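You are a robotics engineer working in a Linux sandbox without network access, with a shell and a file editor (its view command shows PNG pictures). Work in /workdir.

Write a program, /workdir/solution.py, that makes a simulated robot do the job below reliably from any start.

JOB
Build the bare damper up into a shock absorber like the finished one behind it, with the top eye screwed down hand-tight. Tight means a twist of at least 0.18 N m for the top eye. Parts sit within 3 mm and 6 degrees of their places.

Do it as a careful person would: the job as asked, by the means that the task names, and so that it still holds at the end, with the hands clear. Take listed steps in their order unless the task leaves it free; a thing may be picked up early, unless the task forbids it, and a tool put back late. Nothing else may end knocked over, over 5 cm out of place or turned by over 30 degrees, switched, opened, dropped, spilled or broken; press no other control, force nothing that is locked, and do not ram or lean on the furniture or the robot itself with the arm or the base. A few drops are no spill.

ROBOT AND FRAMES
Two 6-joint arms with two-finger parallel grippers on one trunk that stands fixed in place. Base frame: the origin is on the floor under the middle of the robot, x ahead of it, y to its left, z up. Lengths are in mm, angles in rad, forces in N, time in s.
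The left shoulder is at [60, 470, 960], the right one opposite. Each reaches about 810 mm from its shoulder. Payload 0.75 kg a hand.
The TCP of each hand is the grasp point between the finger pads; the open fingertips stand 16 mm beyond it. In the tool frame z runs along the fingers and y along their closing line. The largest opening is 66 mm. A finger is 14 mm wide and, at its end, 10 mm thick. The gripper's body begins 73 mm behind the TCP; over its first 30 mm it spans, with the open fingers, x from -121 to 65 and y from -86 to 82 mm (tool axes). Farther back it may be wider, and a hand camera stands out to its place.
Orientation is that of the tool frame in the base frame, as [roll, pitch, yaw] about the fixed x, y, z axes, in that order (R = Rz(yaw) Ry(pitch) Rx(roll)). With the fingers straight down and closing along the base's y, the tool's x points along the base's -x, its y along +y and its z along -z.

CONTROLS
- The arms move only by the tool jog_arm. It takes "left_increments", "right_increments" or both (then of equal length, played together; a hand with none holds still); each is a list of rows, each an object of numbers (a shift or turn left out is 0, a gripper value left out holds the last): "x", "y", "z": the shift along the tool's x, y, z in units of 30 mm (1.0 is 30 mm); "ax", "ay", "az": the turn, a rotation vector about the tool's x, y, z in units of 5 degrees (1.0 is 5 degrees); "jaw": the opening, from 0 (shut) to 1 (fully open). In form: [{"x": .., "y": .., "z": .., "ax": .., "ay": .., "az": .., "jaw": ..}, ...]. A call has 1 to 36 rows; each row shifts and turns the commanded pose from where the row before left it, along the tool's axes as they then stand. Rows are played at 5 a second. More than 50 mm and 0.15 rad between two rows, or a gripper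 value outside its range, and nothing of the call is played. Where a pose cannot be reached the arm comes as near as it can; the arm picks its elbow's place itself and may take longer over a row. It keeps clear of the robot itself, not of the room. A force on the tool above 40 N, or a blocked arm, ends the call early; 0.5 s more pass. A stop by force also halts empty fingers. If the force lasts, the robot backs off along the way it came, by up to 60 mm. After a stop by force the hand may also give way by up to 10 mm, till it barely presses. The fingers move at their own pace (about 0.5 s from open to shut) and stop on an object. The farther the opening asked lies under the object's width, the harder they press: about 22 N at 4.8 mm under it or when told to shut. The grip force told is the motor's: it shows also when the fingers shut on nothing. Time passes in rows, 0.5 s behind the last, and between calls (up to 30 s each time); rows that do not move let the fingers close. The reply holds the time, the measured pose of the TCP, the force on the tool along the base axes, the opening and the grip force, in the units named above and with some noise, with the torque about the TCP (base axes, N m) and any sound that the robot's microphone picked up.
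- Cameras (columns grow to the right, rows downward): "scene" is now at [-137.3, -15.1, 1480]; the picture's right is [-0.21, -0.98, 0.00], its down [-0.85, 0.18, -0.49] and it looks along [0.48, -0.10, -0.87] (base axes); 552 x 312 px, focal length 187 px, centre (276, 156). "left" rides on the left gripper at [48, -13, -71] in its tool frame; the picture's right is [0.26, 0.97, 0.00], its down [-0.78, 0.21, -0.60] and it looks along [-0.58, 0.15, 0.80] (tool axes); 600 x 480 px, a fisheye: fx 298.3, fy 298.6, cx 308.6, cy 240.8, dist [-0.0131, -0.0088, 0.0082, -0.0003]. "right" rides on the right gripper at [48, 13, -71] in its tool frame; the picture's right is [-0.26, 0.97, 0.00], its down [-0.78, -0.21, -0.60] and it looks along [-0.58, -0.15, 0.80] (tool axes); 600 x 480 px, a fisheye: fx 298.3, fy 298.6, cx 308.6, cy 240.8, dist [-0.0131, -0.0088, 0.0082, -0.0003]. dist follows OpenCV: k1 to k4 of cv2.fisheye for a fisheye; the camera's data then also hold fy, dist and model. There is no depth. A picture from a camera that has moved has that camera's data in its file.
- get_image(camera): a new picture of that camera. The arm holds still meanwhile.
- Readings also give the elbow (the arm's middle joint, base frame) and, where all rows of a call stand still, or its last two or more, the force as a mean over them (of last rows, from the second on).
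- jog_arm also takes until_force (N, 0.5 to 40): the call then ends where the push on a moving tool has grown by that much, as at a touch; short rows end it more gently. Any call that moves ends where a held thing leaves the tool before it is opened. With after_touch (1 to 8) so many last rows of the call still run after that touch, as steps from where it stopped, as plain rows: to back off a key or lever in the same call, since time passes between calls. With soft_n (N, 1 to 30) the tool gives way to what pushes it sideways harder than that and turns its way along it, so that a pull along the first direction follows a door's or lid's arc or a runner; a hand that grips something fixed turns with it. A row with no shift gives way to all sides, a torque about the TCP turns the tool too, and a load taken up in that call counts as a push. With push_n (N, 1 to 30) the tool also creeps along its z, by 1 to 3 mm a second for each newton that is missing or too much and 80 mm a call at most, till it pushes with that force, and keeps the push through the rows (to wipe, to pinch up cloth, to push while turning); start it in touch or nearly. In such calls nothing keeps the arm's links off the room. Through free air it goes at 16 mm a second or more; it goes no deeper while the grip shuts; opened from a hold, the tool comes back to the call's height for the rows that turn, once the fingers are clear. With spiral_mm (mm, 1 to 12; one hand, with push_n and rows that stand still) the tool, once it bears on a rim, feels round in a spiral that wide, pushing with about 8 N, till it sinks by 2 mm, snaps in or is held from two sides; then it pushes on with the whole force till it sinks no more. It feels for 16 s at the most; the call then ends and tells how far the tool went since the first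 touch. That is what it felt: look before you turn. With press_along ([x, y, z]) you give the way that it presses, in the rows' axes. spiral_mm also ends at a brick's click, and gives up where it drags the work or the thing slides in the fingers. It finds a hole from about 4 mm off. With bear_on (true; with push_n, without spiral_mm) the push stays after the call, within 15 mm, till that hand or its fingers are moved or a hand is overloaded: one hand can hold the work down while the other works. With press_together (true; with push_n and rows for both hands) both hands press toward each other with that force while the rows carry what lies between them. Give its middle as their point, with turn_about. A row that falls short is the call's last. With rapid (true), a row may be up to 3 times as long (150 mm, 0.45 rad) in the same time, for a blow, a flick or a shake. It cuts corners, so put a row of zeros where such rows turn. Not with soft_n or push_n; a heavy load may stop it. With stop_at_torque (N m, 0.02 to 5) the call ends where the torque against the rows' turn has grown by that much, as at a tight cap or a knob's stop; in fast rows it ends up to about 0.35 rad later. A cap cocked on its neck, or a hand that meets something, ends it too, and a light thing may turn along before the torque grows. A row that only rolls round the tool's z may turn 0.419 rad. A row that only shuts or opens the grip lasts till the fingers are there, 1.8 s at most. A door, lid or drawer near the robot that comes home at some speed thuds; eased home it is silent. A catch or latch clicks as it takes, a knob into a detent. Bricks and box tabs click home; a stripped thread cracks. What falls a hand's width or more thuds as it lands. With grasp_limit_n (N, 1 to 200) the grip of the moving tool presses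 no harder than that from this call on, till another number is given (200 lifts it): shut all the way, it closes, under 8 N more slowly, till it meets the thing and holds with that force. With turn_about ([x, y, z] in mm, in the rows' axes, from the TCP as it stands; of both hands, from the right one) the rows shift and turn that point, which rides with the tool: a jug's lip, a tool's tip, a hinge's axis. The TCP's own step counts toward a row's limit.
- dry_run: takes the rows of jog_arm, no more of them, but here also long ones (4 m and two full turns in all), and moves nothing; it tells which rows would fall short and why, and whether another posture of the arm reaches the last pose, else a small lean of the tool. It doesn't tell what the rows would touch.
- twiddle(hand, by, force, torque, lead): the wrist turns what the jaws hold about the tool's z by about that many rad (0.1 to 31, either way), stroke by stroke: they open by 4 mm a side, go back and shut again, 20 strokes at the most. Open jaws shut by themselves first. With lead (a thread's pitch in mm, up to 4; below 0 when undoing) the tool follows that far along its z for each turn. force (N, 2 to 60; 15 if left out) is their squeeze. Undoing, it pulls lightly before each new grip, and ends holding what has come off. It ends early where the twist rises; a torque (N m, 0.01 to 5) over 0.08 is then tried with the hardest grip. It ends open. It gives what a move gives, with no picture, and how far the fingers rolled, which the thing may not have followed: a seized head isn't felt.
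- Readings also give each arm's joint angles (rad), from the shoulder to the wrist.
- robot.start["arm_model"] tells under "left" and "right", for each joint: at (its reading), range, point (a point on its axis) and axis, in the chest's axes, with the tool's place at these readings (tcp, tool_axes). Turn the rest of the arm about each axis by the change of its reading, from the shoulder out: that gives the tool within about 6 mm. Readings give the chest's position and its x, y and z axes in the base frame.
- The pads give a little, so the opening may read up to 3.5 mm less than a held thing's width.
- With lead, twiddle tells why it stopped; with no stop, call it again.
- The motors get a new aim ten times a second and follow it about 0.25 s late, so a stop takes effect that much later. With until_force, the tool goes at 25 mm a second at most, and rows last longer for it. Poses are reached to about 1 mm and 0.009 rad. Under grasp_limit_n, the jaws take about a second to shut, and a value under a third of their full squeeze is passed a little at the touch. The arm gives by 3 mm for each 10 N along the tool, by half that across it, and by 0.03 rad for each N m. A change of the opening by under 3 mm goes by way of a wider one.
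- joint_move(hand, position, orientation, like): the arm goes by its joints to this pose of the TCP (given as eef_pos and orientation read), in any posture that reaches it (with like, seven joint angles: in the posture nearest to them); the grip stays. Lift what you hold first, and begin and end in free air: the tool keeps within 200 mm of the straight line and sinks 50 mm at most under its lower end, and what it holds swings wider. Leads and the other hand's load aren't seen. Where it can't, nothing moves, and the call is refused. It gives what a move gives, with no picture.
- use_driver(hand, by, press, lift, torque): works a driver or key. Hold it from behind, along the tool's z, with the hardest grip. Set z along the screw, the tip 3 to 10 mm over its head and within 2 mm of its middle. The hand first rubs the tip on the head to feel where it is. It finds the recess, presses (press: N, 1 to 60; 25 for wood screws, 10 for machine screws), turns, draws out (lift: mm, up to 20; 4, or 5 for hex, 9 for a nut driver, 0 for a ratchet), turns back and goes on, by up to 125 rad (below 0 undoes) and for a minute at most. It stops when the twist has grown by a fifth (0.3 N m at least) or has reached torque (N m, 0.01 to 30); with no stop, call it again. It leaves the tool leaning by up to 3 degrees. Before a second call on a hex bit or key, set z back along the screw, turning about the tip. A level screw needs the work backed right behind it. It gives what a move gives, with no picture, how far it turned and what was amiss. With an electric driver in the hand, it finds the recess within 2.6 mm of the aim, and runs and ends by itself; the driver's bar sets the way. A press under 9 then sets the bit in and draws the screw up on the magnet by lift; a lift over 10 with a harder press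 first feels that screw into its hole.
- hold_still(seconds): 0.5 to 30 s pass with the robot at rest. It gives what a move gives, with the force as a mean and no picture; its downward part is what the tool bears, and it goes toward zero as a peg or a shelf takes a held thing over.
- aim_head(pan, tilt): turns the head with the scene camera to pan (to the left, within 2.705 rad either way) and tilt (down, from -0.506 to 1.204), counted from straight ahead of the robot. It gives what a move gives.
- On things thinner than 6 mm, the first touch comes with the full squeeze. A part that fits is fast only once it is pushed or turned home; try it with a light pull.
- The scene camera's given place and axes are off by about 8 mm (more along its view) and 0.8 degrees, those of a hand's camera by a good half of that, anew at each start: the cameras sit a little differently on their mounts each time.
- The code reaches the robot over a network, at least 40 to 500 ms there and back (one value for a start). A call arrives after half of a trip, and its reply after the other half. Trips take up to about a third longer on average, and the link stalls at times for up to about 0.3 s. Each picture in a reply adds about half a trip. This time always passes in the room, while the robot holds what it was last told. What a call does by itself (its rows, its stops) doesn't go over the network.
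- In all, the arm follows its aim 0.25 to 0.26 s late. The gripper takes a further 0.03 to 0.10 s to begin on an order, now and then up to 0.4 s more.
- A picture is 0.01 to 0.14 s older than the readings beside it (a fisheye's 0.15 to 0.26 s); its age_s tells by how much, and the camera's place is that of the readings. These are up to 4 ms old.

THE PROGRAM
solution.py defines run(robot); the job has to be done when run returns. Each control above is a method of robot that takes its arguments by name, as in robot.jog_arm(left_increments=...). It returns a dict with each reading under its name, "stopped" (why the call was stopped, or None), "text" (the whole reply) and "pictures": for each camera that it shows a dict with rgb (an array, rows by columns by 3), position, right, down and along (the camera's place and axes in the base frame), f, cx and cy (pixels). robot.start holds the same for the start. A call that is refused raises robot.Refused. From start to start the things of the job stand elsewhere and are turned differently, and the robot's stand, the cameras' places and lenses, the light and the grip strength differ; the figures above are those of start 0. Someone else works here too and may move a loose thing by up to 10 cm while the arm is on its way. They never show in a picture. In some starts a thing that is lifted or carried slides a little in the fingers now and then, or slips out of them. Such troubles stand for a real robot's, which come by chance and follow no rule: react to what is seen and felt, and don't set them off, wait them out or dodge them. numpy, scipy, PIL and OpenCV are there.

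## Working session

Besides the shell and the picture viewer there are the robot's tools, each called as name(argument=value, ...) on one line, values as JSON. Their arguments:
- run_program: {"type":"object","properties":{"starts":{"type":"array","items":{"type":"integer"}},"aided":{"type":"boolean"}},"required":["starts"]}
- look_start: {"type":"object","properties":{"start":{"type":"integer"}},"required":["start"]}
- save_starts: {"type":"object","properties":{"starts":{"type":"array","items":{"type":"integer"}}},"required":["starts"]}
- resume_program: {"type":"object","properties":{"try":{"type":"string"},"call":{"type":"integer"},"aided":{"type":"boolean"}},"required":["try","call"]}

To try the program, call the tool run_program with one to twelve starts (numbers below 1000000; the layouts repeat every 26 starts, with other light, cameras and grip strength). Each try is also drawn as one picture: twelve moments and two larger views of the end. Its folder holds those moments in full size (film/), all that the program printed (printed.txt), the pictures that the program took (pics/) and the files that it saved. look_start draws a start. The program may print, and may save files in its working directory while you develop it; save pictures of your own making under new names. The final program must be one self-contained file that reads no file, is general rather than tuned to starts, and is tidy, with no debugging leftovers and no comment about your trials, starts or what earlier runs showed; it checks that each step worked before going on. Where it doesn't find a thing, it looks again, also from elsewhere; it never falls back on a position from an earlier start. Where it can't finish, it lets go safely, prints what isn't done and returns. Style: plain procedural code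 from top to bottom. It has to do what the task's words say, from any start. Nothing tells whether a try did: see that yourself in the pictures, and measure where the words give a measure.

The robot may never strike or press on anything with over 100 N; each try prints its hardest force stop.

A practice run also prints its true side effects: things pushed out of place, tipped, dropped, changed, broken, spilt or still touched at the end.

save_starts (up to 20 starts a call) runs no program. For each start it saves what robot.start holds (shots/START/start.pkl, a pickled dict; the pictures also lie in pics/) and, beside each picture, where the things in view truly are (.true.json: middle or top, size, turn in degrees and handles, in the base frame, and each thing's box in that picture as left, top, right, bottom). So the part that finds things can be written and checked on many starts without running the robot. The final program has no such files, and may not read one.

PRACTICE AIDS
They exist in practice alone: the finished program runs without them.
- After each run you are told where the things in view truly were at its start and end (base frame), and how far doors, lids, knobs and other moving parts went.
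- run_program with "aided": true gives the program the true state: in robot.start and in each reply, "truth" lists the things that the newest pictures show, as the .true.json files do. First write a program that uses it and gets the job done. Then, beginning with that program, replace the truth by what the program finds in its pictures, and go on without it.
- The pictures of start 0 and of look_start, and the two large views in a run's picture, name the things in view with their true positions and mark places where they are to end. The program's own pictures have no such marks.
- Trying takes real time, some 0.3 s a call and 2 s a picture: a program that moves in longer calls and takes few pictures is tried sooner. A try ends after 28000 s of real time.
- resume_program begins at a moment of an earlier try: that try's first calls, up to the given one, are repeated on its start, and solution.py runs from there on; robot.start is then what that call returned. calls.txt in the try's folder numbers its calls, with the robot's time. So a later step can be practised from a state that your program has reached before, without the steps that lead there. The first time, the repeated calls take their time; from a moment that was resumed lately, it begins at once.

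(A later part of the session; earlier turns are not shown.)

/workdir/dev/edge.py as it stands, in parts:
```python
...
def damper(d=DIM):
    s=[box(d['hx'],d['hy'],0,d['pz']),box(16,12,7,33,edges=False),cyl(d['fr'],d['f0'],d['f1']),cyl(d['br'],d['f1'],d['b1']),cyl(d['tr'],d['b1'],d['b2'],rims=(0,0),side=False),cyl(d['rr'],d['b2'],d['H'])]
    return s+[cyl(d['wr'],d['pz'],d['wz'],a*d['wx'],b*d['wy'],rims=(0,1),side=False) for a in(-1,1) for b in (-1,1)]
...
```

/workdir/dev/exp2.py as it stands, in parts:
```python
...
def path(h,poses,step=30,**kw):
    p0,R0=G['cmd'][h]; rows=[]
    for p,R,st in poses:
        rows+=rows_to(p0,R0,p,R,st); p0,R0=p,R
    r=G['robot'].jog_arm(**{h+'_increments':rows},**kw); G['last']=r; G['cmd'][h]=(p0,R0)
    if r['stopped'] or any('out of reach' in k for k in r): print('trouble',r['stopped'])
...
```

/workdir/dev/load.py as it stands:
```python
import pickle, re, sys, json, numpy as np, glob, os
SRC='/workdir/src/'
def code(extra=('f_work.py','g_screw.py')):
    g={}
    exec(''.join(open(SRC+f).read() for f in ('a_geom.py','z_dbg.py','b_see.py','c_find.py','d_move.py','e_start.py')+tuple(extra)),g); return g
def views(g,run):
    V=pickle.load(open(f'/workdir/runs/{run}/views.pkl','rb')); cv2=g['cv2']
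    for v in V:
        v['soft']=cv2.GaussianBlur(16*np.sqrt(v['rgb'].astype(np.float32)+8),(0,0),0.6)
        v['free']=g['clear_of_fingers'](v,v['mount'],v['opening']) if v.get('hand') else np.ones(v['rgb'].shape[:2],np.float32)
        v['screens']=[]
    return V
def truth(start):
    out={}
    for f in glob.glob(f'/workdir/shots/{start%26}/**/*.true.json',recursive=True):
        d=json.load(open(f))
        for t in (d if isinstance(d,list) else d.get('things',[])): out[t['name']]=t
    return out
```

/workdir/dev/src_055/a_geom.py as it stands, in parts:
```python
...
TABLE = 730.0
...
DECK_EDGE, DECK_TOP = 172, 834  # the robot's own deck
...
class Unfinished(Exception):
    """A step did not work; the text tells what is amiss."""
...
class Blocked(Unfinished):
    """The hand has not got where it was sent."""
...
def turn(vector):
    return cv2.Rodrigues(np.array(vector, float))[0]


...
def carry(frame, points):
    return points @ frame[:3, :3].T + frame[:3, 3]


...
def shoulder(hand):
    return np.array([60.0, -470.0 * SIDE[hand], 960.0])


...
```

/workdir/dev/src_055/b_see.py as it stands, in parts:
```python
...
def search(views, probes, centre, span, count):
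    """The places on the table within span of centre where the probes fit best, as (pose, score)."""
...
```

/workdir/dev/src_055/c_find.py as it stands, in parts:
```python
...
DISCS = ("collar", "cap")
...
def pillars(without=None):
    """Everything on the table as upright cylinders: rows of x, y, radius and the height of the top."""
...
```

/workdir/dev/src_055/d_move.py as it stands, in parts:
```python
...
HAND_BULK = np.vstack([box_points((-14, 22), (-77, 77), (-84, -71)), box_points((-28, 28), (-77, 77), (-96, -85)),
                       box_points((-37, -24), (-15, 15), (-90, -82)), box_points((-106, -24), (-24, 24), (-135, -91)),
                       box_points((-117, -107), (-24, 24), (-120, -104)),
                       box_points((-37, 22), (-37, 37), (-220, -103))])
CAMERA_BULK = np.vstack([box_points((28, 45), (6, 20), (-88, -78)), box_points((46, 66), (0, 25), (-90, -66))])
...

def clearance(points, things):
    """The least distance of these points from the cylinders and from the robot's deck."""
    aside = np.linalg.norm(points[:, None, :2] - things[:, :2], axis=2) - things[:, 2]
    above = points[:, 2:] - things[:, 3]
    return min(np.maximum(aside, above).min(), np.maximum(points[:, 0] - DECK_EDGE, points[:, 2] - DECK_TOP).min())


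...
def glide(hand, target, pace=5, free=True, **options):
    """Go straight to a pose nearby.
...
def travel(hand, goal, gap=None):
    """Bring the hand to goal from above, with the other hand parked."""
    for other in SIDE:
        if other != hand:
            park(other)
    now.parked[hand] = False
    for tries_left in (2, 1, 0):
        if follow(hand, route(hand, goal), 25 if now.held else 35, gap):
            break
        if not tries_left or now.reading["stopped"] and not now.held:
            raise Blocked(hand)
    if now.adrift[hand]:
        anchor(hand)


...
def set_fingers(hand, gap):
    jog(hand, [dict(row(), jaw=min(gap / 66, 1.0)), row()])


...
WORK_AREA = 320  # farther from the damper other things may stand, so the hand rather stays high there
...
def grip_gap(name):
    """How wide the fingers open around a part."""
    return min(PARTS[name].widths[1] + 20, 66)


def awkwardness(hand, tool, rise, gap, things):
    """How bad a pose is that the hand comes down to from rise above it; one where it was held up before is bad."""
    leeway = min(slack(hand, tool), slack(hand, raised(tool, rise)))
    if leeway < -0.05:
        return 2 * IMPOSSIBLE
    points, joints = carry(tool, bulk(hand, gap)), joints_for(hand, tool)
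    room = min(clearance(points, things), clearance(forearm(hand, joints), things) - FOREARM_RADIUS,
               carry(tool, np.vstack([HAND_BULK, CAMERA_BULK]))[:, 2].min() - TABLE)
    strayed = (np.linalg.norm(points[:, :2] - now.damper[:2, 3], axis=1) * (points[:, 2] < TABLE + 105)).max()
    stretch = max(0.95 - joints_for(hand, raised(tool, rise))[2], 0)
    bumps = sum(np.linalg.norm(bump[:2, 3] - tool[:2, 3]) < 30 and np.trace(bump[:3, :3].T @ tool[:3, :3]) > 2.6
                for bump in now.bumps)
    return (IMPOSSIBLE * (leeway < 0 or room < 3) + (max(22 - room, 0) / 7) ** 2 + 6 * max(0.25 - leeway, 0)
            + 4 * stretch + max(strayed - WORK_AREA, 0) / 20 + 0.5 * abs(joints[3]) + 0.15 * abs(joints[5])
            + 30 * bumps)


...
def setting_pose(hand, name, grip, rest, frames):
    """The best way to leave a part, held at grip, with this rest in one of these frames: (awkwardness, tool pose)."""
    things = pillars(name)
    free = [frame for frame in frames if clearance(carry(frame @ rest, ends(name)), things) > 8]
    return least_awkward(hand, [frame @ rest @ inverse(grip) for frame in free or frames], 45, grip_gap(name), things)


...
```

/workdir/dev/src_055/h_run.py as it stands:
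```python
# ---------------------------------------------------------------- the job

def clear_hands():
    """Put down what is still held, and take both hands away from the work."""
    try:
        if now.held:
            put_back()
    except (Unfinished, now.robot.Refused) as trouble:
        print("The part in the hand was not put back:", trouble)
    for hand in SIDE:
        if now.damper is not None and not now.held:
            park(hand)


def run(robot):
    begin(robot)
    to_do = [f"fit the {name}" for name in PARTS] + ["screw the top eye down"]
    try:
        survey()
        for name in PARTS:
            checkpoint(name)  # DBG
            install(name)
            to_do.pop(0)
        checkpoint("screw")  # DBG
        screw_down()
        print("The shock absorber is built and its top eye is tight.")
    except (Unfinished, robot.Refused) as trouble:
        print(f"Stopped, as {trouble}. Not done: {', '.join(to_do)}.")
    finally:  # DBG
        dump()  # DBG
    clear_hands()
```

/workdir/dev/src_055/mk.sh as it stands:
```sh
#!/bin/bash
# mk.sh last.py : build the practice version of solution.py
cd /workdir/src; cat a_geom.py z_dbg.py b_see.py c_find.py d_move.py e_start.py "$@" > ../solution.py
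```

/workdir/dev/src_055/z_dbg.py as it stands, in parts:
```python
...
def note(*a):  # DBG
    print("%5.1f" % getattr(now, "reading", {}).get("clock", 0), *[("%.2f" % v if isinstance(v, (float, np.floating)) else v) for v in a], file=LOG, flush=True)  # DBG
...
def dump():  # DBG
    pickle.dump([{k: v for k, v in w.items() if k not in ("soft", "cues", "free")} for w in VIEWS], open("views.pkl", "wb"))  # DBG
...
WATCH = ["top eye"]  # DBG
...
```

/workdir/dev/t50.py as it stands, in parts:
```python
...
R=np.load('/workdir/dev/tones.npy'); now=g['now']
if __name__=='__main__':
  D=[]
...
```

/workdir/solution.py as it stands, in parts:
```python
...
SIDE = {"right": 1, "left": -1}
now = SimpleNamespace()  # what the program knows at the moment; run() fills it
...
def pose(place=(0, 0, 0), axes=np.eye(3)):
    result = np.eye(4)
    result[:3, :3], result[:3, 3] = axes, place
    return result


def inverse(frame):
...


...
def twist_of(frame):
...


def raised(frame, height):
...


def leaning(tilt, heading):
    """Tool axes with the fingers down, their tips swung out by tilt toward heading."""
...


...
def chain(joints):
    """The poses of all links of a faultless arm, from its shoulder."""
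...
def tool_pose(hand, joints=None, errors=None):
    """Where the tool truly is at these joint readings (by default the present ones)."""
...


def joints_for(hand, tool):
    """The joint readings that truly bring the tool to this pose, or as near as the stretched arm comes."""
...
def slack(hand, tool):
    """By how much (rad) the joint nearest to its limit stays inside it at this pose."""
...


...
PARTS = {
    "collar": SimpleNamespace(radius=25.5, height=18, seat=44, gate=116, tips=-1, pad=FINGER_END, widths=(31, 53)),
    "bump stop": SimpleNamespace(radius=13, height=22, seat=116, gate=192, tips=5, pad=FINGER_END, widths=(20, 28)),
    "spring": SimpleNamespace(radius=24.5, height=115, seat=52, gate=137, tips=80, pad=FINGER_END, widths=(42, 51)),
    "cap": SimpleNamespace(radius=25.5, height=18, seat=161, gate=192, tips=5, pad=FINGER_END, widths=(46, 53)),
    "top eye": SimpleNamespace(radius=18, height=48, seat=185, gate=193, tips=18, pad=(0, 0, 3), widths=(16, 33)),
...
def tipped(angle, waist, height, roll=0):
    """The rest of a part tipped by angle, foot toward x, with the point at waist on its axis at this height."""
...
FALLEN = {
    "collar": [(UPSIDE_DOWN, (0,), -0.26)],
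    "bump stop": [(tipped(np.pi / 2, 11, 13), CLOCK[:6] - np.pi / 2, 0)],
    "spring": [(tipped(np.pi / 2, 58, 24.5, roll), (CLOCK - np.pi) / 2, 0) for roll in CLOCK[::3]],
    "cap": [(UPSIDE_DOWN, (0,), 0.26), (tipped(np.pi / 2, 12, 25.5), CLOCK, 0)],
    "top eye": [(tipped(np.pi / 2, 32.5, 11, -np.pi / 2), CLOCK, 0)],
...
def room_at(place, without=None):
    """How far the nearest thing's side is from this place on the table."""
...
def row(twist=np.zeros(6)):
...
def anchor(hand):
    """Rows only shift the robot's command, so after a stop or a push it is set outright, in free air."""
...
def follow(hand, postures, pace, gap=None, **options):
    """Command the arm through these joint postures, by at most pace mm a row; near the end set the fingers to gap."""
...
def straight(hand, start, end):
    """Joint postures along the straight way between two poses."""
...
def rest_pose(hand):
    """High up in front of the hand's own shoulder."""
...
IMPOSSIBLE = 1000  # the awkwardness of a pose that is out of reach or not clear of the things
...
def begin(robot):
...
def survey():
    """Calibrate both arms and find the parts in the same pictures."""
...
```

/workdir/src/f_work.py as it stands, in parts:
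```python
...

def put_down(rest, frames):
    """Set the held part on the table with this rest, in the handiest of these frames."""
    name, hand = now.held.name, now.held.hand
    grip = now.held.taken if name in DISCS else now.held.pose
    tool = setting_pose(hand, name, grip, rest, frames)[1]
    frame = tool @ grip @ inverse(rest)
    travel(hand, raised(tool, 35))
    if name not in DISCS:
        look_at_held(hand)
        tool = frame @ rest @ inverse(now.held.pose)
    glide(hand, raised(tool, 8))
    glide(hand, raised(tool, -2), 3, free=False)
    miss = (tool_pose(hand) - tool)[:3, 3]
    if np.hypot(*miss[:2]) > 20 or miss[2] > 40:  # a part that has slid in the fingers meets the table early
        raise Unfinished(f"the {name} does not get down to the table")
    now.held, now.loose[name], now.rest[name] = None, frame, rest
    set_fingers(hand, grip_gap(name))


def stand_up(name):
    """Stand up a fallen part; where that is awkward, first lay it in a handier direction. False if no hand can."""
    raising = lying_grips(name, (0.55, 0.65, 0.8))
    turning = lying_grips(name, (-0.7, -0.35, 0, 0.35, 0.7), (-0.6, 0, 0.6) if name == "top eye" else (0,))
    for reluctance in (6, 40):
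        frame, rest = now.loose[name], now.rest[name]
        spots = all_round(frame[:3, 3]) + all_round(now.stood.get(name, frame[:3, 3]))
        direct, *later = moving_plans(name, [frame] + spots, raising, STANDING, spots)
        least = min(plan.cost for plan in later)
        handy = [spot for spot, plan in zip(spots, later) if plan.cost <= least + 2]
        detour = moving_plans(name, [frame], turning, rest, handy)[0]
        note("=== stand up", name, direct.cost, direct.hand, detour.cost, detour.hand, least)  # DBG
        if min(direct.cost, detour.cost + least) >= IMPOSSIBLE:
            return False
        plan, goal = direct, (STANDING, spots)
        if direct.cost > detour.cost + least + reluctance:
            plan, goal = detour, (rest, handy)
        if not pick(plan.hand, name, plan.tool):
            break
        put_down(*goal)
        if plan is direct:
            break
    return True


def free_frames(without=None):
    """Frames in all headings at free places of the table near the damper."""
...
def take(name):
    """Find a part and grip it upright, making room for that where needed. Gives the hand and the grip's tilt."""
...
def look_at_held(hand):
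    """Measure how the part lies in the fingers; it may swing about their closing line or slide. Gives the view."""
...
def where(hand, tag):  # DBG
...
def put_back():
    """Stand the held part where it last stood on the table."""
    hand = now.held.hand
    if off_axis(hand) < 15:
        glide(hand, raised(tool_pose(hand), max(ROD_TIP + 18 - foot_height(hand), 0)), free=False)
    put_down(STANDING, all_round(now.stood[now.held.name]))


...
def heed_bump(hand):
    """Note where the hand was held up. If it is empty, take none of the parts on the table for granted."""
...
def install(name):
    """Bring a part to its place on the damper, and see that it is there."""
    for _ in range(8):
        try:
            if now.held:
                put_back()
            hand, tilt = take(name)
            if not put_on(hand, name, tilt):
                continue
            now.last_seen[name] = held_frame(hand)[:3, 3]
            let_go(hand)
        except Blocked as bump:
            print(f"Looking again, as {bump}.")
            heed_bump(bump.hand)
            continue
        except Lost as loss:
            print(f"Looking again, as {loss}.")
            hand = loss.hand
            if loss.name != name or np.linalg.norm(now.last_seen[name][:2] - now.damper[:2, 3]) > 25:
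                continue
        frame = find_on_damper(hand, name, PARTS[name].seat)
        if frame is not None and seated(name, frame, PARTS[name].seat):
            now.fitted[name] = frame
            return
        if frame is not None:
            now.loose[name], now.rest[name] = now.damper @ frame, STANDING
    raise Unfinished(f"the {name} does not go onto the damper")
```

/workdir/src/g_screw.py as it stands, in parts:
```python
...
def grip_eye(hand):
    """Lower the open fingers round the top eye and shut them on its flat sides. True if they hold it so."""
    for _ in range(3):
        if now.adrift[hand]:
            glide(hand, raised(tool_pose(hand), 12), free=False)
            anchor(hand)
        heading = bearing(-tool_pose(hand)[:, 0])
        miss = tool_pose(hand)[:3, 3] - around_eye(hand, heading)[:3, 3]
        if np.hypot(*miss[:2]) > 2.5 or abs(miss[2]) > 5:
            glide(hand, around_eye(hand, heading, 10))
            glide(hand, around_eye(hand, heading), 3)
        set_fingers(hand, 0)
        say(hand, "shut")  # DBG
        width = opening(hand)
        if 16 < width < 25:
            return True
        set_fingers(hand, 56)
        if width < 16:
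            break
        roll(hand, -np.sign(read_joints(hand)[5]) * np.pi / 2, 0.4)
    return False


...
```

View /workdir/dev/m.png

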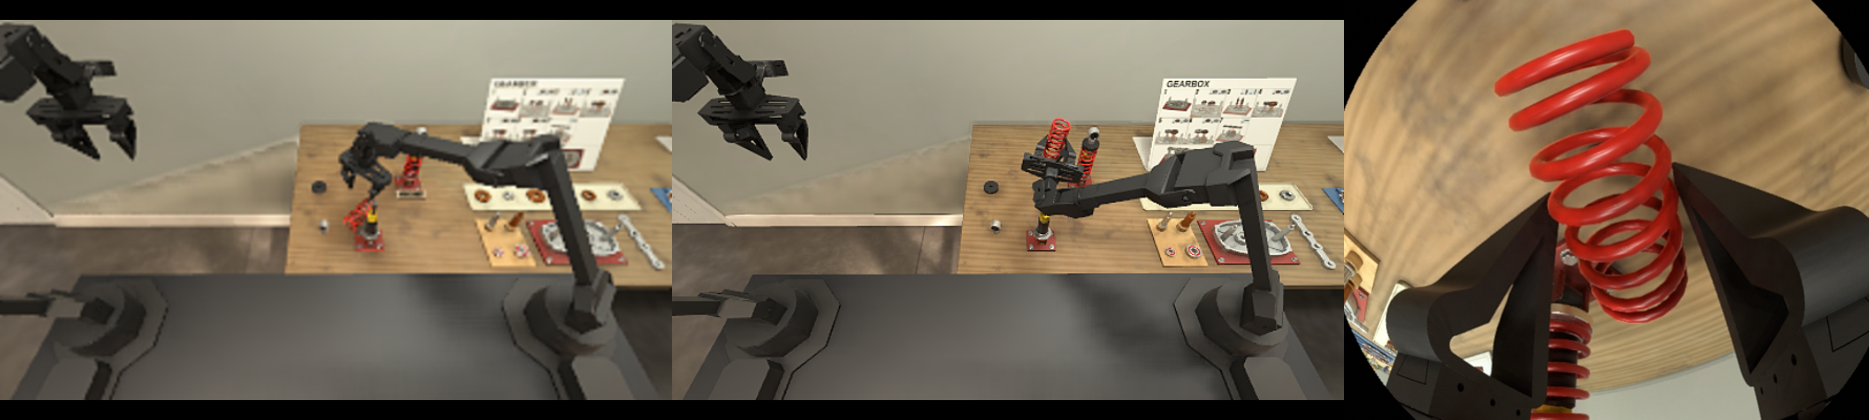

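```bash
cd /workdir
grep -h " jog " runs/0*/log.txt | sed -E 's/.*(stopped in row [0-9]+ \([a-z]+ hand\): |row [0-9]+: )//; s/[0-9.]+/N/g' | cut -c1-70 | sort | uniq -c | sort -rn | head; cat > src/p_guard.py <<'E'
def run(robot):
    begin(robot)
    for hand in SIDE:
        now.parked[hand] = follow(hand, straight(hand, tool_pose(hand), rest_pose(hand)), 40, 66)
        anchor(hand)
    rng = np.random.default_rng(int(abs(robot.start["left_eef_pos"][0]) * 10)); out = []
    while len(out) < 260:
        hand = rng.choice(list(SIDE)); y = rng.uniform(-380, 380); z = rng.choice([740, 745, 770, 820, 860])
        axes = leaning(rng.uniform(-0.3, 0.85), rng.uniform(-np.pi, np.pi))
        tools = [pose((x, y, z), axes) for x in np.arange(340, 170, -6)]
        if min(slack(hand, t) for t in tools) < 0.05: continue
        js = [now.command[hand]] + list(np.linspace(now.command[hand], joints_for(hand, raised(tools[0], 120)), 5)[1:]) + [joints_for(hand, t) for t in tools]
        fr = [chain(j)[-1] for j in js]
        rows = [row(twist_of(inverse(a) @ b)) for a, b in zip(fr, fr[1:])]
        try:
            r = robot.dry_run(**{hand + "_increments": rows}); text = r["text"] if isinstance(r, dict) else str(r)
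        except robot.Refused as e:
            text = "REFUSED " + str(e)
        out.append((hand, np.array(js[1:]), text))
    pickle.dump(out, open("guard.pkl", "wb"))
E
cd src; ./mk.sh f_work.py g_screw.py p_lib.py h_run.py p_guard.py
```

```text
     43 the torque grew by the amount asked; the commanded pose is now the mea
     37 the held thing left the tool; the commanded pose is now the measured o
     26 the arm would meet the robot's body; short by N mm and N rad)"}
     20 joint N at its end (N is at the shoulder); short by N mm and N rad)'}
      8 the force on the tool passed its limit at N N (the readings are from a
      3 the arm was blocked (hand on something outside); the commanded pose is
      3 the arm is stretched; short by N mm and N rad)'}
```

run_program(starts=[0,13], aided=true)

```text
start 0: the program ran to its end; ended at 100 s after 265 calls; force stops 0; side effects: none; picture: runs/059_start0/film.png
truly, at the start (base frame, mm): spring collar middle [508.0, -10.0, 739.0], turned -177.0 degrees; yellow bump stop middle [397.0, -9.0, 741.0], turned 54.0 degrees; red shock spring middle [327.0, 158.0, 787.0], turned -143.0 degrees; black spring cap middle [264.0, 64.0, 739.0], turned -39.0 degrees; top eye middle [473.0, 217.0, 754.0], turned -169.0 degrees
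truly, at the end (base frame, mm): spring collar middle [508.0, -10.0, 739.0], turned -177.0 degrees; yellow bump stop middle [397.0, -9.0, 741.0], turned 54.0 degrees; red shock spring middle [327.0, 158.0, 787.0], turned -143.0 degrees; black spring cap middle [264.0, 64.0, 739.0], turned -39.0 degrees; top eye middle [473.0, 217.0, 754.0], turned -169.0 degrees

start 13: the program ran to its end; ended at 50 s after 265 calls; force stops 0; side effects: none; picture: runs/059_start13/film.png
truly, at the start (base frame, mm): spring collar middle [303.0, 128.0, 739.0], turned 25.0 degrees; yellow bump stop middle [246.0, 62.0, 741.0], turned -54.0 degrees; red shock spring middle [478.0, 170.0, 787.0], turned 155.0 degrees; black spring cap middle [349.0, 203.0, 739.0], turned -97.0 degrees; top eye middle [455.0, -71.0, 754.0], turned 56.0 degrees
truly, at the end (base frame, mm): spring collar middle [303.0, 128.0, 739.0], turned 25.0 degrees; yellow bump stop middle [246.0, 62.0, 741.0], turned -54.0 degrees; red shock spring middle [478.0, 170.0, 787.0], turned 155.0 degrees; black spring cap middle [349.0, 203.0, 739.0], turned -97.0 degrees; top eye middle [455.0, -71.0, 754.0], turned 56.0 degrees
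```

```bash
cd /workdir; cp dev/solution_055.py solution.py; cat > dev/t53.py <<'E'
import sys; sys.path.insert(0,'/workdir/dev')
from load import *
g=code(); now=g['now']; now.errors={h:np.zeros(16) for h in g['SIDE']}
D=sum((pickle.load(open(f'/workdir/runs/059_start{s}/guard.pkl','rb')) for s in (0,13)),[])
if __name__=='__main__':
    for d in D[:3]: print(d[2][:420].replace('\n','|'))
E
python3 dev/t53.py
```

```text
left hand would fall short: row 21, 22, 23, 24, 25, 26, 27, 28, 29, 30, 31, 32, 33 (row 21: the arm would meet the robot's body; short by 4.0 mm and 0.0 rad; no clear posture reaches the last pose from here)
left hand would fall short: row 14, 15, 16, 17, 18, 19, 20, 21, 22, 23, 24, 25, 26, 27, 28, 29, 30, 31, 32, 33 (row 14: the arm would meet the robot's body; short by 4.0 mm and 0.0 rad; no clear posture reaches the last pose from here)
right hand would fall short: row 19, 20, 21, 22, 23, 24, 25, 26, 27, 28, 29, 30, 31, 32, 33 (row 19: the arm would meet the robot's body; short by 8.0 mm and 0.0 rad; no clear posture reaches the last pose from here)
```

```bash
cd /workdir; cat > dev/t54.py <<'E'
import sys; sys.path.insert(0,'/workdir/dev')
from t53 import *
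from scipy.optimize import least_squares
B=[];F=[]
for hand,js,text in D:
    m=re.search(r"\(row (\d+): the arm would meet the robot's body; short by ([\d.]+)",text)
    if m and int(m[1])>5:
        k=int(m[1])-1; B.append((hand,js[k-1]+(js[k]-js[k-1])*.5))
    elif 'short' not in text: F.append((hand,js[-1]))
def parts(hand,j):
    t=g['tool_pose'](hand,j)
    return [g['carry'](t,p) for p in (np.vstack(g['on_fingers'](g['FINGER_BULK'],66)),g['HAND_BULK'],g['CAMERA_BULK']*[1,g['SIDE'][hand],1])]+[g['forearm'](hand,j)]
def dist(P,e,t):
    a,b=P[:,0]-e,P[:,2]-t
    return np.where((a>0)&(b>0),np.hypot(a,b),np.maximum(a,b)).min()
def box(P,e,t): return np.maximum(P[:,0]-e,P[:,2]-t).min()
if __name__=='__main__':
    print(len(D),len(B),len(F))
    PB=[parts(*b) for b in B]
    M=np.array([[box(p,172,834) for p in ps] for ps in PB]); M[:,3]-=25
    print('my clearance at the guard',np.percentile(M.min(1),[0,5,25,50,75,95,100]),np.bincount(M.argmin(1)))
    for k in range(4):
        s=M.argmin(1)==k
        if s.any(): print(k,s.sum(),np.percentile(M[s].min(1),[0,5,25,50,75,95,100]))
    T=np.array([g['tool_pose'](*b) for b in B])
    for z in (740,745,770,820,860):
        s=np.abs(T[:,2,3]-z)<2
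        if s.any(): print(z,s.sum(),np.percentile(M[s].min(1),[0,5,25,50,75,95,100]))
    f=lambda p:np.array([min(dist(ps[0],*p[:2])-p[2],dist(ps[1],*p[:2])-p[3],dist(ps[2],*p[:2])-p[4]) for ps in PB])
    r=least_squares(f,[172,834,10,10,10],loss='soft_l1',f_scale=2); print(r.x,np.percentile(f(r.x),[0,5,25,50,75,95,100]))
E
python3 dev/t54.py
```

```text
520 413 106
my clearance at the guard [-10.    -4.76  -1.68   1.81   5.35  11.96  22.32] [211 144  58]
0 211 [-9.55 -5.04 -1.95  0.59  4.52  9.73 22.32]
1 144 [-4.7  -1.91  1.35  3.96  8.55 13.91 18.65]
2 58 [-10.    -7.09  -3.61  -1.92   0.1    6.22   9.96]
740 79 [-9.55 -5.43 -1.82  2.68  5.84 12.7  16.27]
745 99 [-10.    -4.86  -0.57   2.26   6.47  13.1   15.44]
770 102 [-9.37 -4.34 -1.26  2.    4.05 10.58 18.65]
820 122 [-8.19 -4.59 -2.31 -0.62  3.94  9.92 13.12]
860 11 [ 7.26  7.31  7.43  9.55  9.77 16.17 22.32]
[191.34 856.13 -19.73 -15.42 -21.86] [-9.21 -5.93 -2.55 -0.15  3.37  8.63 19.92]
```

```bash
cd /workdir/src; python3 - <<'E'
def sub(p, old, new):
    t=open(p).read(); assert t.count(old)==1,(p,old,t.count(old)); open(p,'w').write(t.replace(old,new))
sub('d_move.py','''def clearance(points, things):
''','''def deck_clearance(points):
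    return np.maximum(points[:, 0] - DECK_EDGE, points[:, 2] - DECK_TOP).min()


def clearance(points, things):
''')
sub('d_move.py','np.maximum(points[:, 0] - DECK_EDGE, points[:, 2] - DECK_TOP).min())','deck_clearance(points))')
sub('d_move.py','''        if not tries_left or now.reading["stopped"] and not now.held:
''','''        if not tries_left or any(word in str(now.reading["stopped"]) for word in ("force", "blocked")):
''')
sub('d_move.py','''    """How bad a pose is that the hand comes down to from rise above it; one where it was held up before is bad."""
''','''    """How bad a pose is that the hand comes down to from rise above it; one where it was held up before is bad.

    The robot guards its deck by the joints' readings, so the hand must also be clear of it as they place it.
    """
''')
sub('d_move.py','''               carry(tool, np.vstack([HAND_BULK, CAMERA_BULK]))[:, 2].min() - TABLE)
''','''               carry(tool, np.vstack([HAND_BULK, CAMERA_BULK]))[:, 2].min() - TABLE,
               deck_clearance(carry(pose(shoulder(hand)) @ chain(joints)[-1] @ inverse(tool), points)))
''')
sub('d_move.py','''    return (IMPOSSIBLE * (leeway < 0 or room < 3) + (max(22 - room, 0) / 7) ** 2 + 6 * max(0.25 - leeway, 0)
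            + 4 * stretch + max(strayed - WORK_AREA, 0) / 20 + 0.5 * abs(joints[3]) + 0.15 * abs(joints[5])
            + 30 * bumps)
''','''    return (IMPOSSIBLE * (leeway < 0 or room < 3 or bumps > 1) + 30 * bumps + (max(22 - room, 0) / 7) ** 2
            + 6 * max(0.25 - leeway, 0) + 4 * stretch + max(strayed - WORK_AREA, 0) / 20
            + 0.5 * abs(joints[3]) + 0.15 * abs(joints[5]))
''')
t=open('f_work.py').read()
old=t[t.index('def put_down('):t.index('def stand_up(')]
sub('f_work.py',old,'''def setting_grip():
    """How the held part lies in the fingers, leaving aside any spin about its own axis."""
    if now.held.name in DISCS:
        return now.held.taken
    return now.held.pose @ pose(axes=turn(-twist_of(inverse(now.held.taken) @ now.held.pose)[5] * Z))


def put_down(rest, frames):
    """Set the held part on the table with this rest in the handiest of these frames, or else as it was taken."""
    name, hand = now.held.name, now.held.hand
    cost, tool = setting_pose(hand, name, setting_grip(), rest, frames)
    if cost >= IMPOSSIBLE:
        rest = now.rest[name]
        cost, tool = setting_pose(hand, name, setting_grip(), rest, frames + free_frames())
        note("=== put down as taken", name, cost)  # DBG
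    if cost >= IMPOSSIBLE:
        raise Unfinished(f"there is no room to put the {name} down")
    frame = tool @ setting_grip() @ inverse(rest)
    travel(hand, raised(tool, 35))
    if name not in DISCS:
        look_at_held(hand)
        corrected = frame @ rest @ inverse(setting_grip())
        if awkwardness(hand, corrected, 35, grip_gap(name), pillars()) < IMPOSSIBLE:
            tool = corrected
    glide(hand, raised(tool, 8))
    glide(hand, raised(tool, -2), 3, free=False)
    miss = (tool_pose(hand) - tool)[:3, 3]
    note("put down", name, miss, cost)  # DBG
    if np.hypot(*miss[:2]) > 20 or miss[2] > 40:  # a part that has slid in the fingers meets the table early
        raise Blocked(hand)
    now.held, now.loose[name], now.rest[name] = None, frame, rest
    set_fingers(hand, grip_gap(name))


''')
sub('f_work.py','"""Stand the held part where it last stood on the table."""','"""Stand the held part where it last stood on the table, if the grip allows."""')
t=open('h_run.py').read()
old=t[t.index('    try:\n        if now.held'):t.index('    for hand in SIDE:')]
sub('h_run.py',old,'''    for _ in range(3):
        try:
            if now.held:
                put_back()
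        except (Unfinished, now.robot.Refused) as trouble:
            print("The part in the hand was not put back:", trouble)
            if now.held:
                heed_bump(now.held.hand)
''')
E
cd ..
cat > dev/t55.py <<'E'
import sys; sys.path.insert(0,'/workdir/dev')
from load import *
g=code(); now=g['now']
V=pickle.load(open('/workdir/runs/058_start184/views.pkl','rb'))
v=next(v for v in V[12:] if len(v['state']['loose'])==5 and v['state']['loose']['collar'][1,3]>200); vars(now).update(v['state'])
now.rest={n:g['STANDING'] for n in now.loose}; now.bumps=[]; now.parked={'left':False,'right':True}; now.stood={}
def pick(hand,name,tool): print('   pick',hand,name,tool[:3,3],tool[:3,2]); return False
g['pick']=pick
print({n:f[:2,3] for n,f in now.loose.items()}); p=g['fitting_plan']('collar'); print(p.cost)
print(g['shift_aside']('collar'),g['shift_aside']('spring'))
now.loose['spring']=now.damper@g['pose']((140,115,0)); p=g['fitting_plan']('collar'); print(p.cost,p.hand,p.tilt,p.tool[:3,2]); g['shift_aside']('collar')
E
python3 dev/t55.py
```

```text
Traceback (most recent call last):
  File "/workdir/dev/t55.py", line 5, in <module>
    v=next(v for v in V[12:] if len(v['state']['loose'])==5 and v['state']['loose']['collar'][1,3]>200); vars(now).update(v['state'])
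StopIteration
```

```bash
cd /workdir; python3 - <<'E'
t=open('dev/t55.py').read()
t=t.replace("v=next(v for v in V[12:] if len(v['state']['loose'])==5 and v['state']['loose']['collar'][1,3]>200); vars(now).update(v['state'])","v=next(v for v in V[12:] if len(v['state']['loose'])==5 and np.linalg.norm(v['state']['loose']['collar'][:2,3]-v['state']['loose']['spring'][:2,3])<90); vars(now).update(v['state']); print(now.damper[:3,3], now.errors['left'])")
open('dev/t55.py','w').write(t)
E
python3 dev/t55.py
```

```text
Traceback (most recent call last):
  File "/workdir/dev/t55.py", line 5, in <module>
    v=next(v for v in V[12:] if len(v['state']['loose'])==5 and np.linalg.norm(v['state']['loose']['collar'][:2,3]-v['state']['loose']['spring'][:2,3])<90); vars(now).update(v['state']); print(now.damper[:3,3], now.errors['left'])
StopIteration
```

```bash
cd /workdir; python3 - <<'E'
t=open('dev/t55.py').read()
a=t.index("v=next("); b=t.index("\n",a)
t=t[:a]+"v=V[13]; vars(now).update(v['state']); print(len(V),now.damper[:3,3], now.errors['left'], list(now.loose)); now.loose=dict(V[9]['state']['loose']); now.loose['collar']=g['pose'](now.damper[:3,3]+[228-330,224-50,0])"+t[b:]
open('dev/t55.py','w').write(t)
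E
python3 dev/t55.py; grep -E "candidate collar|close look" runs/058_start184/log.txt | cut -c1-120 | head -12
```

```text
46 [346.  51. 730.] [-0.02  0.01  0.   -0.05  0.02 -0.03 34.67 13.46  4.3   0.   -0.    0.24  0.19  0.03  0.   -0.  ] ['collar', 'bump stop']
{'spring': array([326.75, 244.08]), 'bump stop': array([448.41,   1.32]), 'cap': array([381.01, -74.56]), 'collar': array([244., 225.]), 'top eye': array([371.  , 167.31])}
1013.7810794505617
  0.0 === shift aside collar 1014.62 left
  0.0 === shift aside collar 1020.47 left
  0.0 === shift aside spring 0.08 left
   pick left spring [328.73 241.83 825.7 ] [ 0. -0. -1.]
False True
1.8550632763358437 left 0.3839724354387525 [-0.37  0.08 -0.93]
  0.0 === shift aside collar 2.87 left
   pick left collar [244.73 225.15 746.58] [-0.38 -0.08 -0.92]
 79.3   candidate collar 1.00 [277.08 142.65 729.28] 3.04 1.08 0.73
 79.3   candidate collar 1.00 [387.88 -74.43 729.89] -2.57 0.95 0.23
101.3 close look collar [-4.12  1.85 -0.06  0.    0.    0.04] 0.01
101.3 close look top eye [ 0.1   1.17  1.29  0.    0.   -0.03] 0.66
109.0   candidate collar 1.00 [248.93 229.78 729.73] -0.18 1.20 0.71
109.0   candidate collar -1.00 [248.24 230.15 728.1 ] -1.37 0.94 0.83
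146.5   candidate collar 1.00 [249.06 229.81 730.36] 0.32 1.10 0.67
146.5   candidate collar -1.00 [246.81 232.68 728.89] 0.90 0.84 0.74
228.4   candidate collar 1.00 [248.8  229.77 730.5 ] -1.95 1.10 0.68
228.4   candidate collar -1.00 [246.49 232.74 729.03] 0.37 0.84 0.74
305.6   candidate collar 1.00 [249.08 229.36 729.87] 0.27 1.09 0.71
305.6   candidate collar -1.00 [246.9  232.14 728.14] 0.45 0.83 0.72
```

```bash
cd /workdir; cat > dev/t56.py <<'E'
import sys; sys.path.insert(0,'/workdir/dev')
import load; from load import *
from multiprocessing import Pool
def job(f):
    out=[]
    for src in ('/workdir/dev/src_055/','/workdir/src/'):
        load.SRC=src; g=code(); now=g['now']; st=pickle.load(open(f,'rb'))[1]; vars(now).update(st); now.bumps=[]
        if len(now.loose)<5: return None
        c=[]
        for n in g['PARTS']:
            c.append(g['fitting_plan'](n).cost); now.loose.pop(n); now.fitted[n]=g['pose']([0,0,g['PARTS'][n].seat])
        out.append(c)
    return f.split('/')[-2],np.array(out)
if __name__=='__main__':
    fs=[f for f in sorted(glob.glob('/workdir/runs/0[2-5]*/state_collar.pkl')) if int(f.split('/')[-2][:3])>=23]
    R=[r for r in Pool(os.cpu_count()).map(job,fs) if r]
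    print(len(R),'states; layouts',len({int(n.split('start')[1])%26 for n,_ in R}))
    for n,c in R:
        if (c[1]-c[0]).max()>1.5 or c.max()>20: print(n,c.round(1).tolist())
E
nproc; timeout 550 python3 dev/t56.py
cat > src/p_lay.py <<'E'
def lay(name, rng):
    """Practice only: leave a part lying at some free place."""
    hand, tilt = take(name); rest = FALLEN[name][0][0]; axes = None
    for _ in range(300):
        place = carry(now.damper, np.array([rng.uniform(-70, 200), rng.uniform(-200, 190), 0]))
        if room_at(place) < (70 if name == "spring" else 35): continue
        frame = pose(place, turn(rng.uniform(0, 6.3) * Z)); h = 62 if name == "spring" else 26
        r = tipped(0.8, PARTS[name].height / 2, h, rng.uniform(0, 6.3))
        tool = frame @ r @ inverse(now.held.pose)
        if awkwardness(hand, tool, 45, 66, pillars()) < 8: break
    else:
        put_back(); return
    travel(hand, raised(tool, 30)); glide(hand, tool)
    now.last_seen[name], now.held = place, None
    set_fingers(hand, 66); glide(hand, raised(tool, 60), 12, free=False)


def run(robot):
    begin(robot); rng = np.random.default_rng(int(abs(robot.start["left_eef_pos"][0]) * 10))
    try:
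        survey()
        for name in ("spring", "top eye", "spring", "bump stop", "spring"):
            WATCH[0] = name; laid = False; t = now.reading["clock"]
            for _ in range(8):
                try:
                    if now.held: put_back()
                    if not laid:
                        lay(name, rng); laid = True; note("=== laid", name)
                    take(name); put_back(); print(name, "ok", round(now.reading["clock"] - t)); break
                except Blocked as b:
                    print(b); heed_bump(b.hand)
                except Lost as l:
                    print(l); laid = True
    except Unfinished as e:
        print("FAILED", name, e)
    finally:
        dump()
    clear_hands()
E
cd src; ./mk.sh f_work.py g_screw.py p_lib.py h_run.py p_lay.py
```

```text
2
multiprocessing.pool.RemoteTraceback: 
"""
Traceback (most recent call last):
  File "/workdir/dev/t56.py", line 11, in job
    c.append(g['fitting_plan'](n).cost); now.loose.pop(n); now.fitted[n]=g['pose']([0,0,g['PARTS'][n].seat])
             ~~~~~~~~~~~~~~~~~^^^
  File "<string>", line 1058, in fitting_plan
  File "<string>", line 1026, in pick_pose
  File "<string>", line 1023, in best_of
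  File "<string>", line 663, in pillars
AttributeError: 'types.SimpleNamespace' object has no attribute 'rest'
"""

The above exception was the direct cause of the following exception:

Traceback (most recent call last):
  File "/workdir/dev/t56.py", line 16, in <module>
    R=[r for r in Pool(os.cpu_count()).map(job,fs) if r]
                  ~~~~~~~~~~~~~~~~~~~~~~~~^^^^^^^^
AttributeError: 'types.SimpleNamespace' object has no attribute 'rest'
```

```bash
cd /workdir; ls; ls src dev | head -150
```

```text
__pycache__
dev
pics
runs
shots
solution.py
src
start0
dev:
ba0.pkl
ba0.py
base.py
cam.py
coarse.py
dims.py
edge.py
exp1.py
exp2.py
f_work_tiltslide.py
fing.py
fing2.py
hand.py
kin.py
kin2.py
kin3.py
kin4.py
last034.png
lg.sh
load.py
m.png
m126.png
mk.sh
mont.py
mp.py
poses.pkl
seen.pkl
solution_025.py
solution_029.py
solution_033.py
solution_037.py
solution_039.py
solution_047.py
solution_055.py
src_025
src_028
src_029
src_033
src_037
src_039
src_047
src_055
sum.py
t1.py
t10.py
t11.py
t12.py
t13.py
t14.py
t15.py
t16.py
t17.py
t18.py
t19.py
t2.py
t20.py
t21.py
t22.py
t23.py
t24.py
t3.py
t4.py
t40.py
t41.py
t42.pkl
t42.py
t43.py
t44.py
t48.py
t49.py
t5.py
t50.py
t51.py
t52.py
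t53.py
t54.py
t55.py
t56.py
t6.py
t7.py
t8.py
t9.py
tones.npy
vw.py
vz.py

src:
a_geom.py
b.sh
b_see.py
c_find.py
d_move.py
e_start.py
f_work.py
fin.py
g_screw.py
h_run.py
mk.sh
p_eye.py
p_eye2.py
p_eye3.py
p_flip.py
p_flip2.py
p_grip.py
p_guard.py
p_ins.py
p_lay.py
p_lib.py
p_miss.py
p_mot.py
p_near.py
p_res.py
p_run.py
p_scr.py
p_sh.py
p_slid.py
p_spr.py
p_top.py
z_dbg.py
```

```bash
cd /workdir; cat dev/t56.py; cat src/p_lay.py; cat src/mk.sh src/b.sh src/fin.py; wc -l src/*.py
```

```text
import sys; sys.path.insert(0,'/workdir/dev')
import load; from load import *
from multiprocessing import Pool
def job(f):
    out=[]
    for src in ('/workdir/dev/src_055/','/workdir/src/'):
        load.SRC=src; g=code(); now=g['now']; st=pickle.load(open(f,'rb'))[1]; vars(now).update(st); now.bumps=[]
        if len(now.loose)<5: return None
        c=[]
        for n in g['PARTS']:
            c.append(g['fitting_plan'](n).cost); now.loose.pop(n); now.fitted[n]=g['pose']([0,0,g['PARTS'][n].seat])
        out.append(c)
    return f.split('/')[-2],np.array(out)
if __name__=='__main__':
    fs=[f for f in sorted(glob.glob('/workdir/runs/0[2-5]*/state_collar.pkl')) if int(f.split('/')[-2][:3])>=23]
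    R=[r for r in Pool(os.cpu_count()).map(job,fs) if r]
    print(len(R),'states; layouts',len({int(n.split('start')[1])%26 for n,_ in R}))
    for n,c in R:
        if (c[1]-c[0]).max()>1.5 or c.max()>20: print(n,c.round(1).tolist())
def lay(name, rng):
    """Practice only: leave a part lying at some free place."""
    hand, tilt = take(name); rest = FALLEN[name][0][0]; axes = None
    for _ in range(300):
        place = carry(now.damper, np.array([rng.uniform(-70, 200), rng.uniform(-200, 190), 0]))
        if room_at(place) < (70 if name == "spring" else 35): continue
        frame = pose(place, turn(rng.uniform(0, 6.3) * Z)); h = 62 if name == "spring" else 26
        r = tipped(0.8, PARTS[name].height / 2, h, rng.uniform(0, 6.3))
        tool = frame @ r @ inverse(now.held.pose)
        if awkwardness(hand, tool, 45, 66, pillars()) < 8: break
    else:
        put_back(); return
    travel(hand, raised(tool, 30)); glide(hand, tool)
    now.last_seen[name], now.held = place, None
    set_fingers(hand, 66); glide(hand, raised(tool, 60), 12, free=False)


def run(robot):
    begin(robot); rng = np.random.default_rng(int(abs(robot.start["left_eef_pos"][0]) * 10))
    try:
        survey()
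        for name in ("spring", "top eye", "spring", "bump stop", "spring"):
            WATCH[0] = name; laid = False; t = now.reading["clock"]
            for _ in range(8):
                try:
                    if now.held: put_back()
                    if not laid:
                        lay(name, rng); laid = True; note("=== laid", name)
                    take(name); put_back(); print(name, "ok", round(now.reading["clock"] - t)); break
                except Blocked as b:
                    print(b); heed_bump(b.hand)
                except Lost as l:
                    print(l); laid = True
    except Unfinished as e:
        print("FAILED", name, e)
    finally:
        dump()
    clear_hands()
#!/bin/bash
# mk.sh last.py : build the practice version of solution.py
cd /workdir/src; cat a_geom.py z_dbg.py b_see.py c_find.py d_move.py e_start.py "$@" > ../solution.py
#!/bin/bash
cd /workdir/src; ./mk.sh f_work.py g_screw.py p_lib.py h_run.py; python3 -c "import ast;ast.parse(open('/workdir/solution.py').read())"
"""Build the final solution.py: no debugging lines."""
import re, ast
parts = "a_geom b_see c_find d_move e_start f_work g_screw h_run".split()
text = "".join(open(f"/workdir/src/{p}.py").read().rstrip("\n") + "\n\n\n" for p in parts)
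text = "\n".join(l for l in text.split("\n") if not l.rstrip().endswith("# DBG"))
text = re.sub(r"\n{4,}", "\n\n\n", text).rstrip("\n") + "\n"
tree = ast.parse(text)
open("/workdir/solution.py", "w").write(text)
names = [n.name for n in tree.body if isinstance(n, (ast.FunctionDef, ast.ClassDef))]
names += [t.id for n in tree.body if isinstance(n, ast.Assign) for tt in n.targets for t in ast.walk(tt) if isinstance(t, ast.Name)]
print("unused:", [n for n in names if len(re.findall(r"\b%s\b" % n, text)) < 2 and n != "run"])
print("long:", [(i + 1, len(l)) for i, l in enumerate(text.split("\n")) if len(l) > 120], "lines", text.count("\n"))
import builtins, symtable
top = symtable.symtable(text, "s", "exec"); known = {s.get_name() for s in top.get_symbols() if s.is_assigned() or s.is_imported() or s.is_namespace()} | set(dir(builtins))
def walk(t):
    for s in t.get_symbols():
        if s.is_global() and s.get_name() not in known: print("undefined", s.get_name(), "in", t.get_name())
    for c in t.get_children(): walk(c)
walk(top)
for f in ast.walk(tree):
    if isinstance(f, ast.FunctionDef):
        st = {n.id for n in ast.walk(f) if isinstance(n, ast.Name) and isinstance(n.ctx, ast.Store)} | {a.arg for a in f.args.args}
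        ld = {n.id for n in ast.walk(f) if isinstance(n, ast.Name) and isinstance(n.ctx, ast.Load)}
        if st - ld - {"_"}: print("unused local", f.name, st - ld - {"_"})
   159 src/a_geom.py
   414 src/b_see.py
   134 src/c_find.py
   346 src/d_move.py
    77 src/e_start.py
   472 src/f_work.py
    24 src/fin.py
   117 src/g_screw.py
    34 src/h_run.py
    39 src/p_eye.py
    15 src/p_eye2.py
    66 src/p_eye3.py
    40 src/p_flip.py
    38 src/p_flip2.py
    28 src/p_grip.py
    20 src/p_guard.py
    19 src/p_ins.py
    38 src/p_lay.py
     3 src/p_lib.py
    60 src/p_miss.py
    15 src/p_mot.py
    60 src/p_near.py
    10 src/p_res.py
    16 src/p_run.py
    25 src/p_scr.py
    17 src/p_sh.py
    17 src/p_slid.py
    47 src/p_spr.py
    49 src/p_top.py
    35 src/z_dbg.py
  2434 total
```

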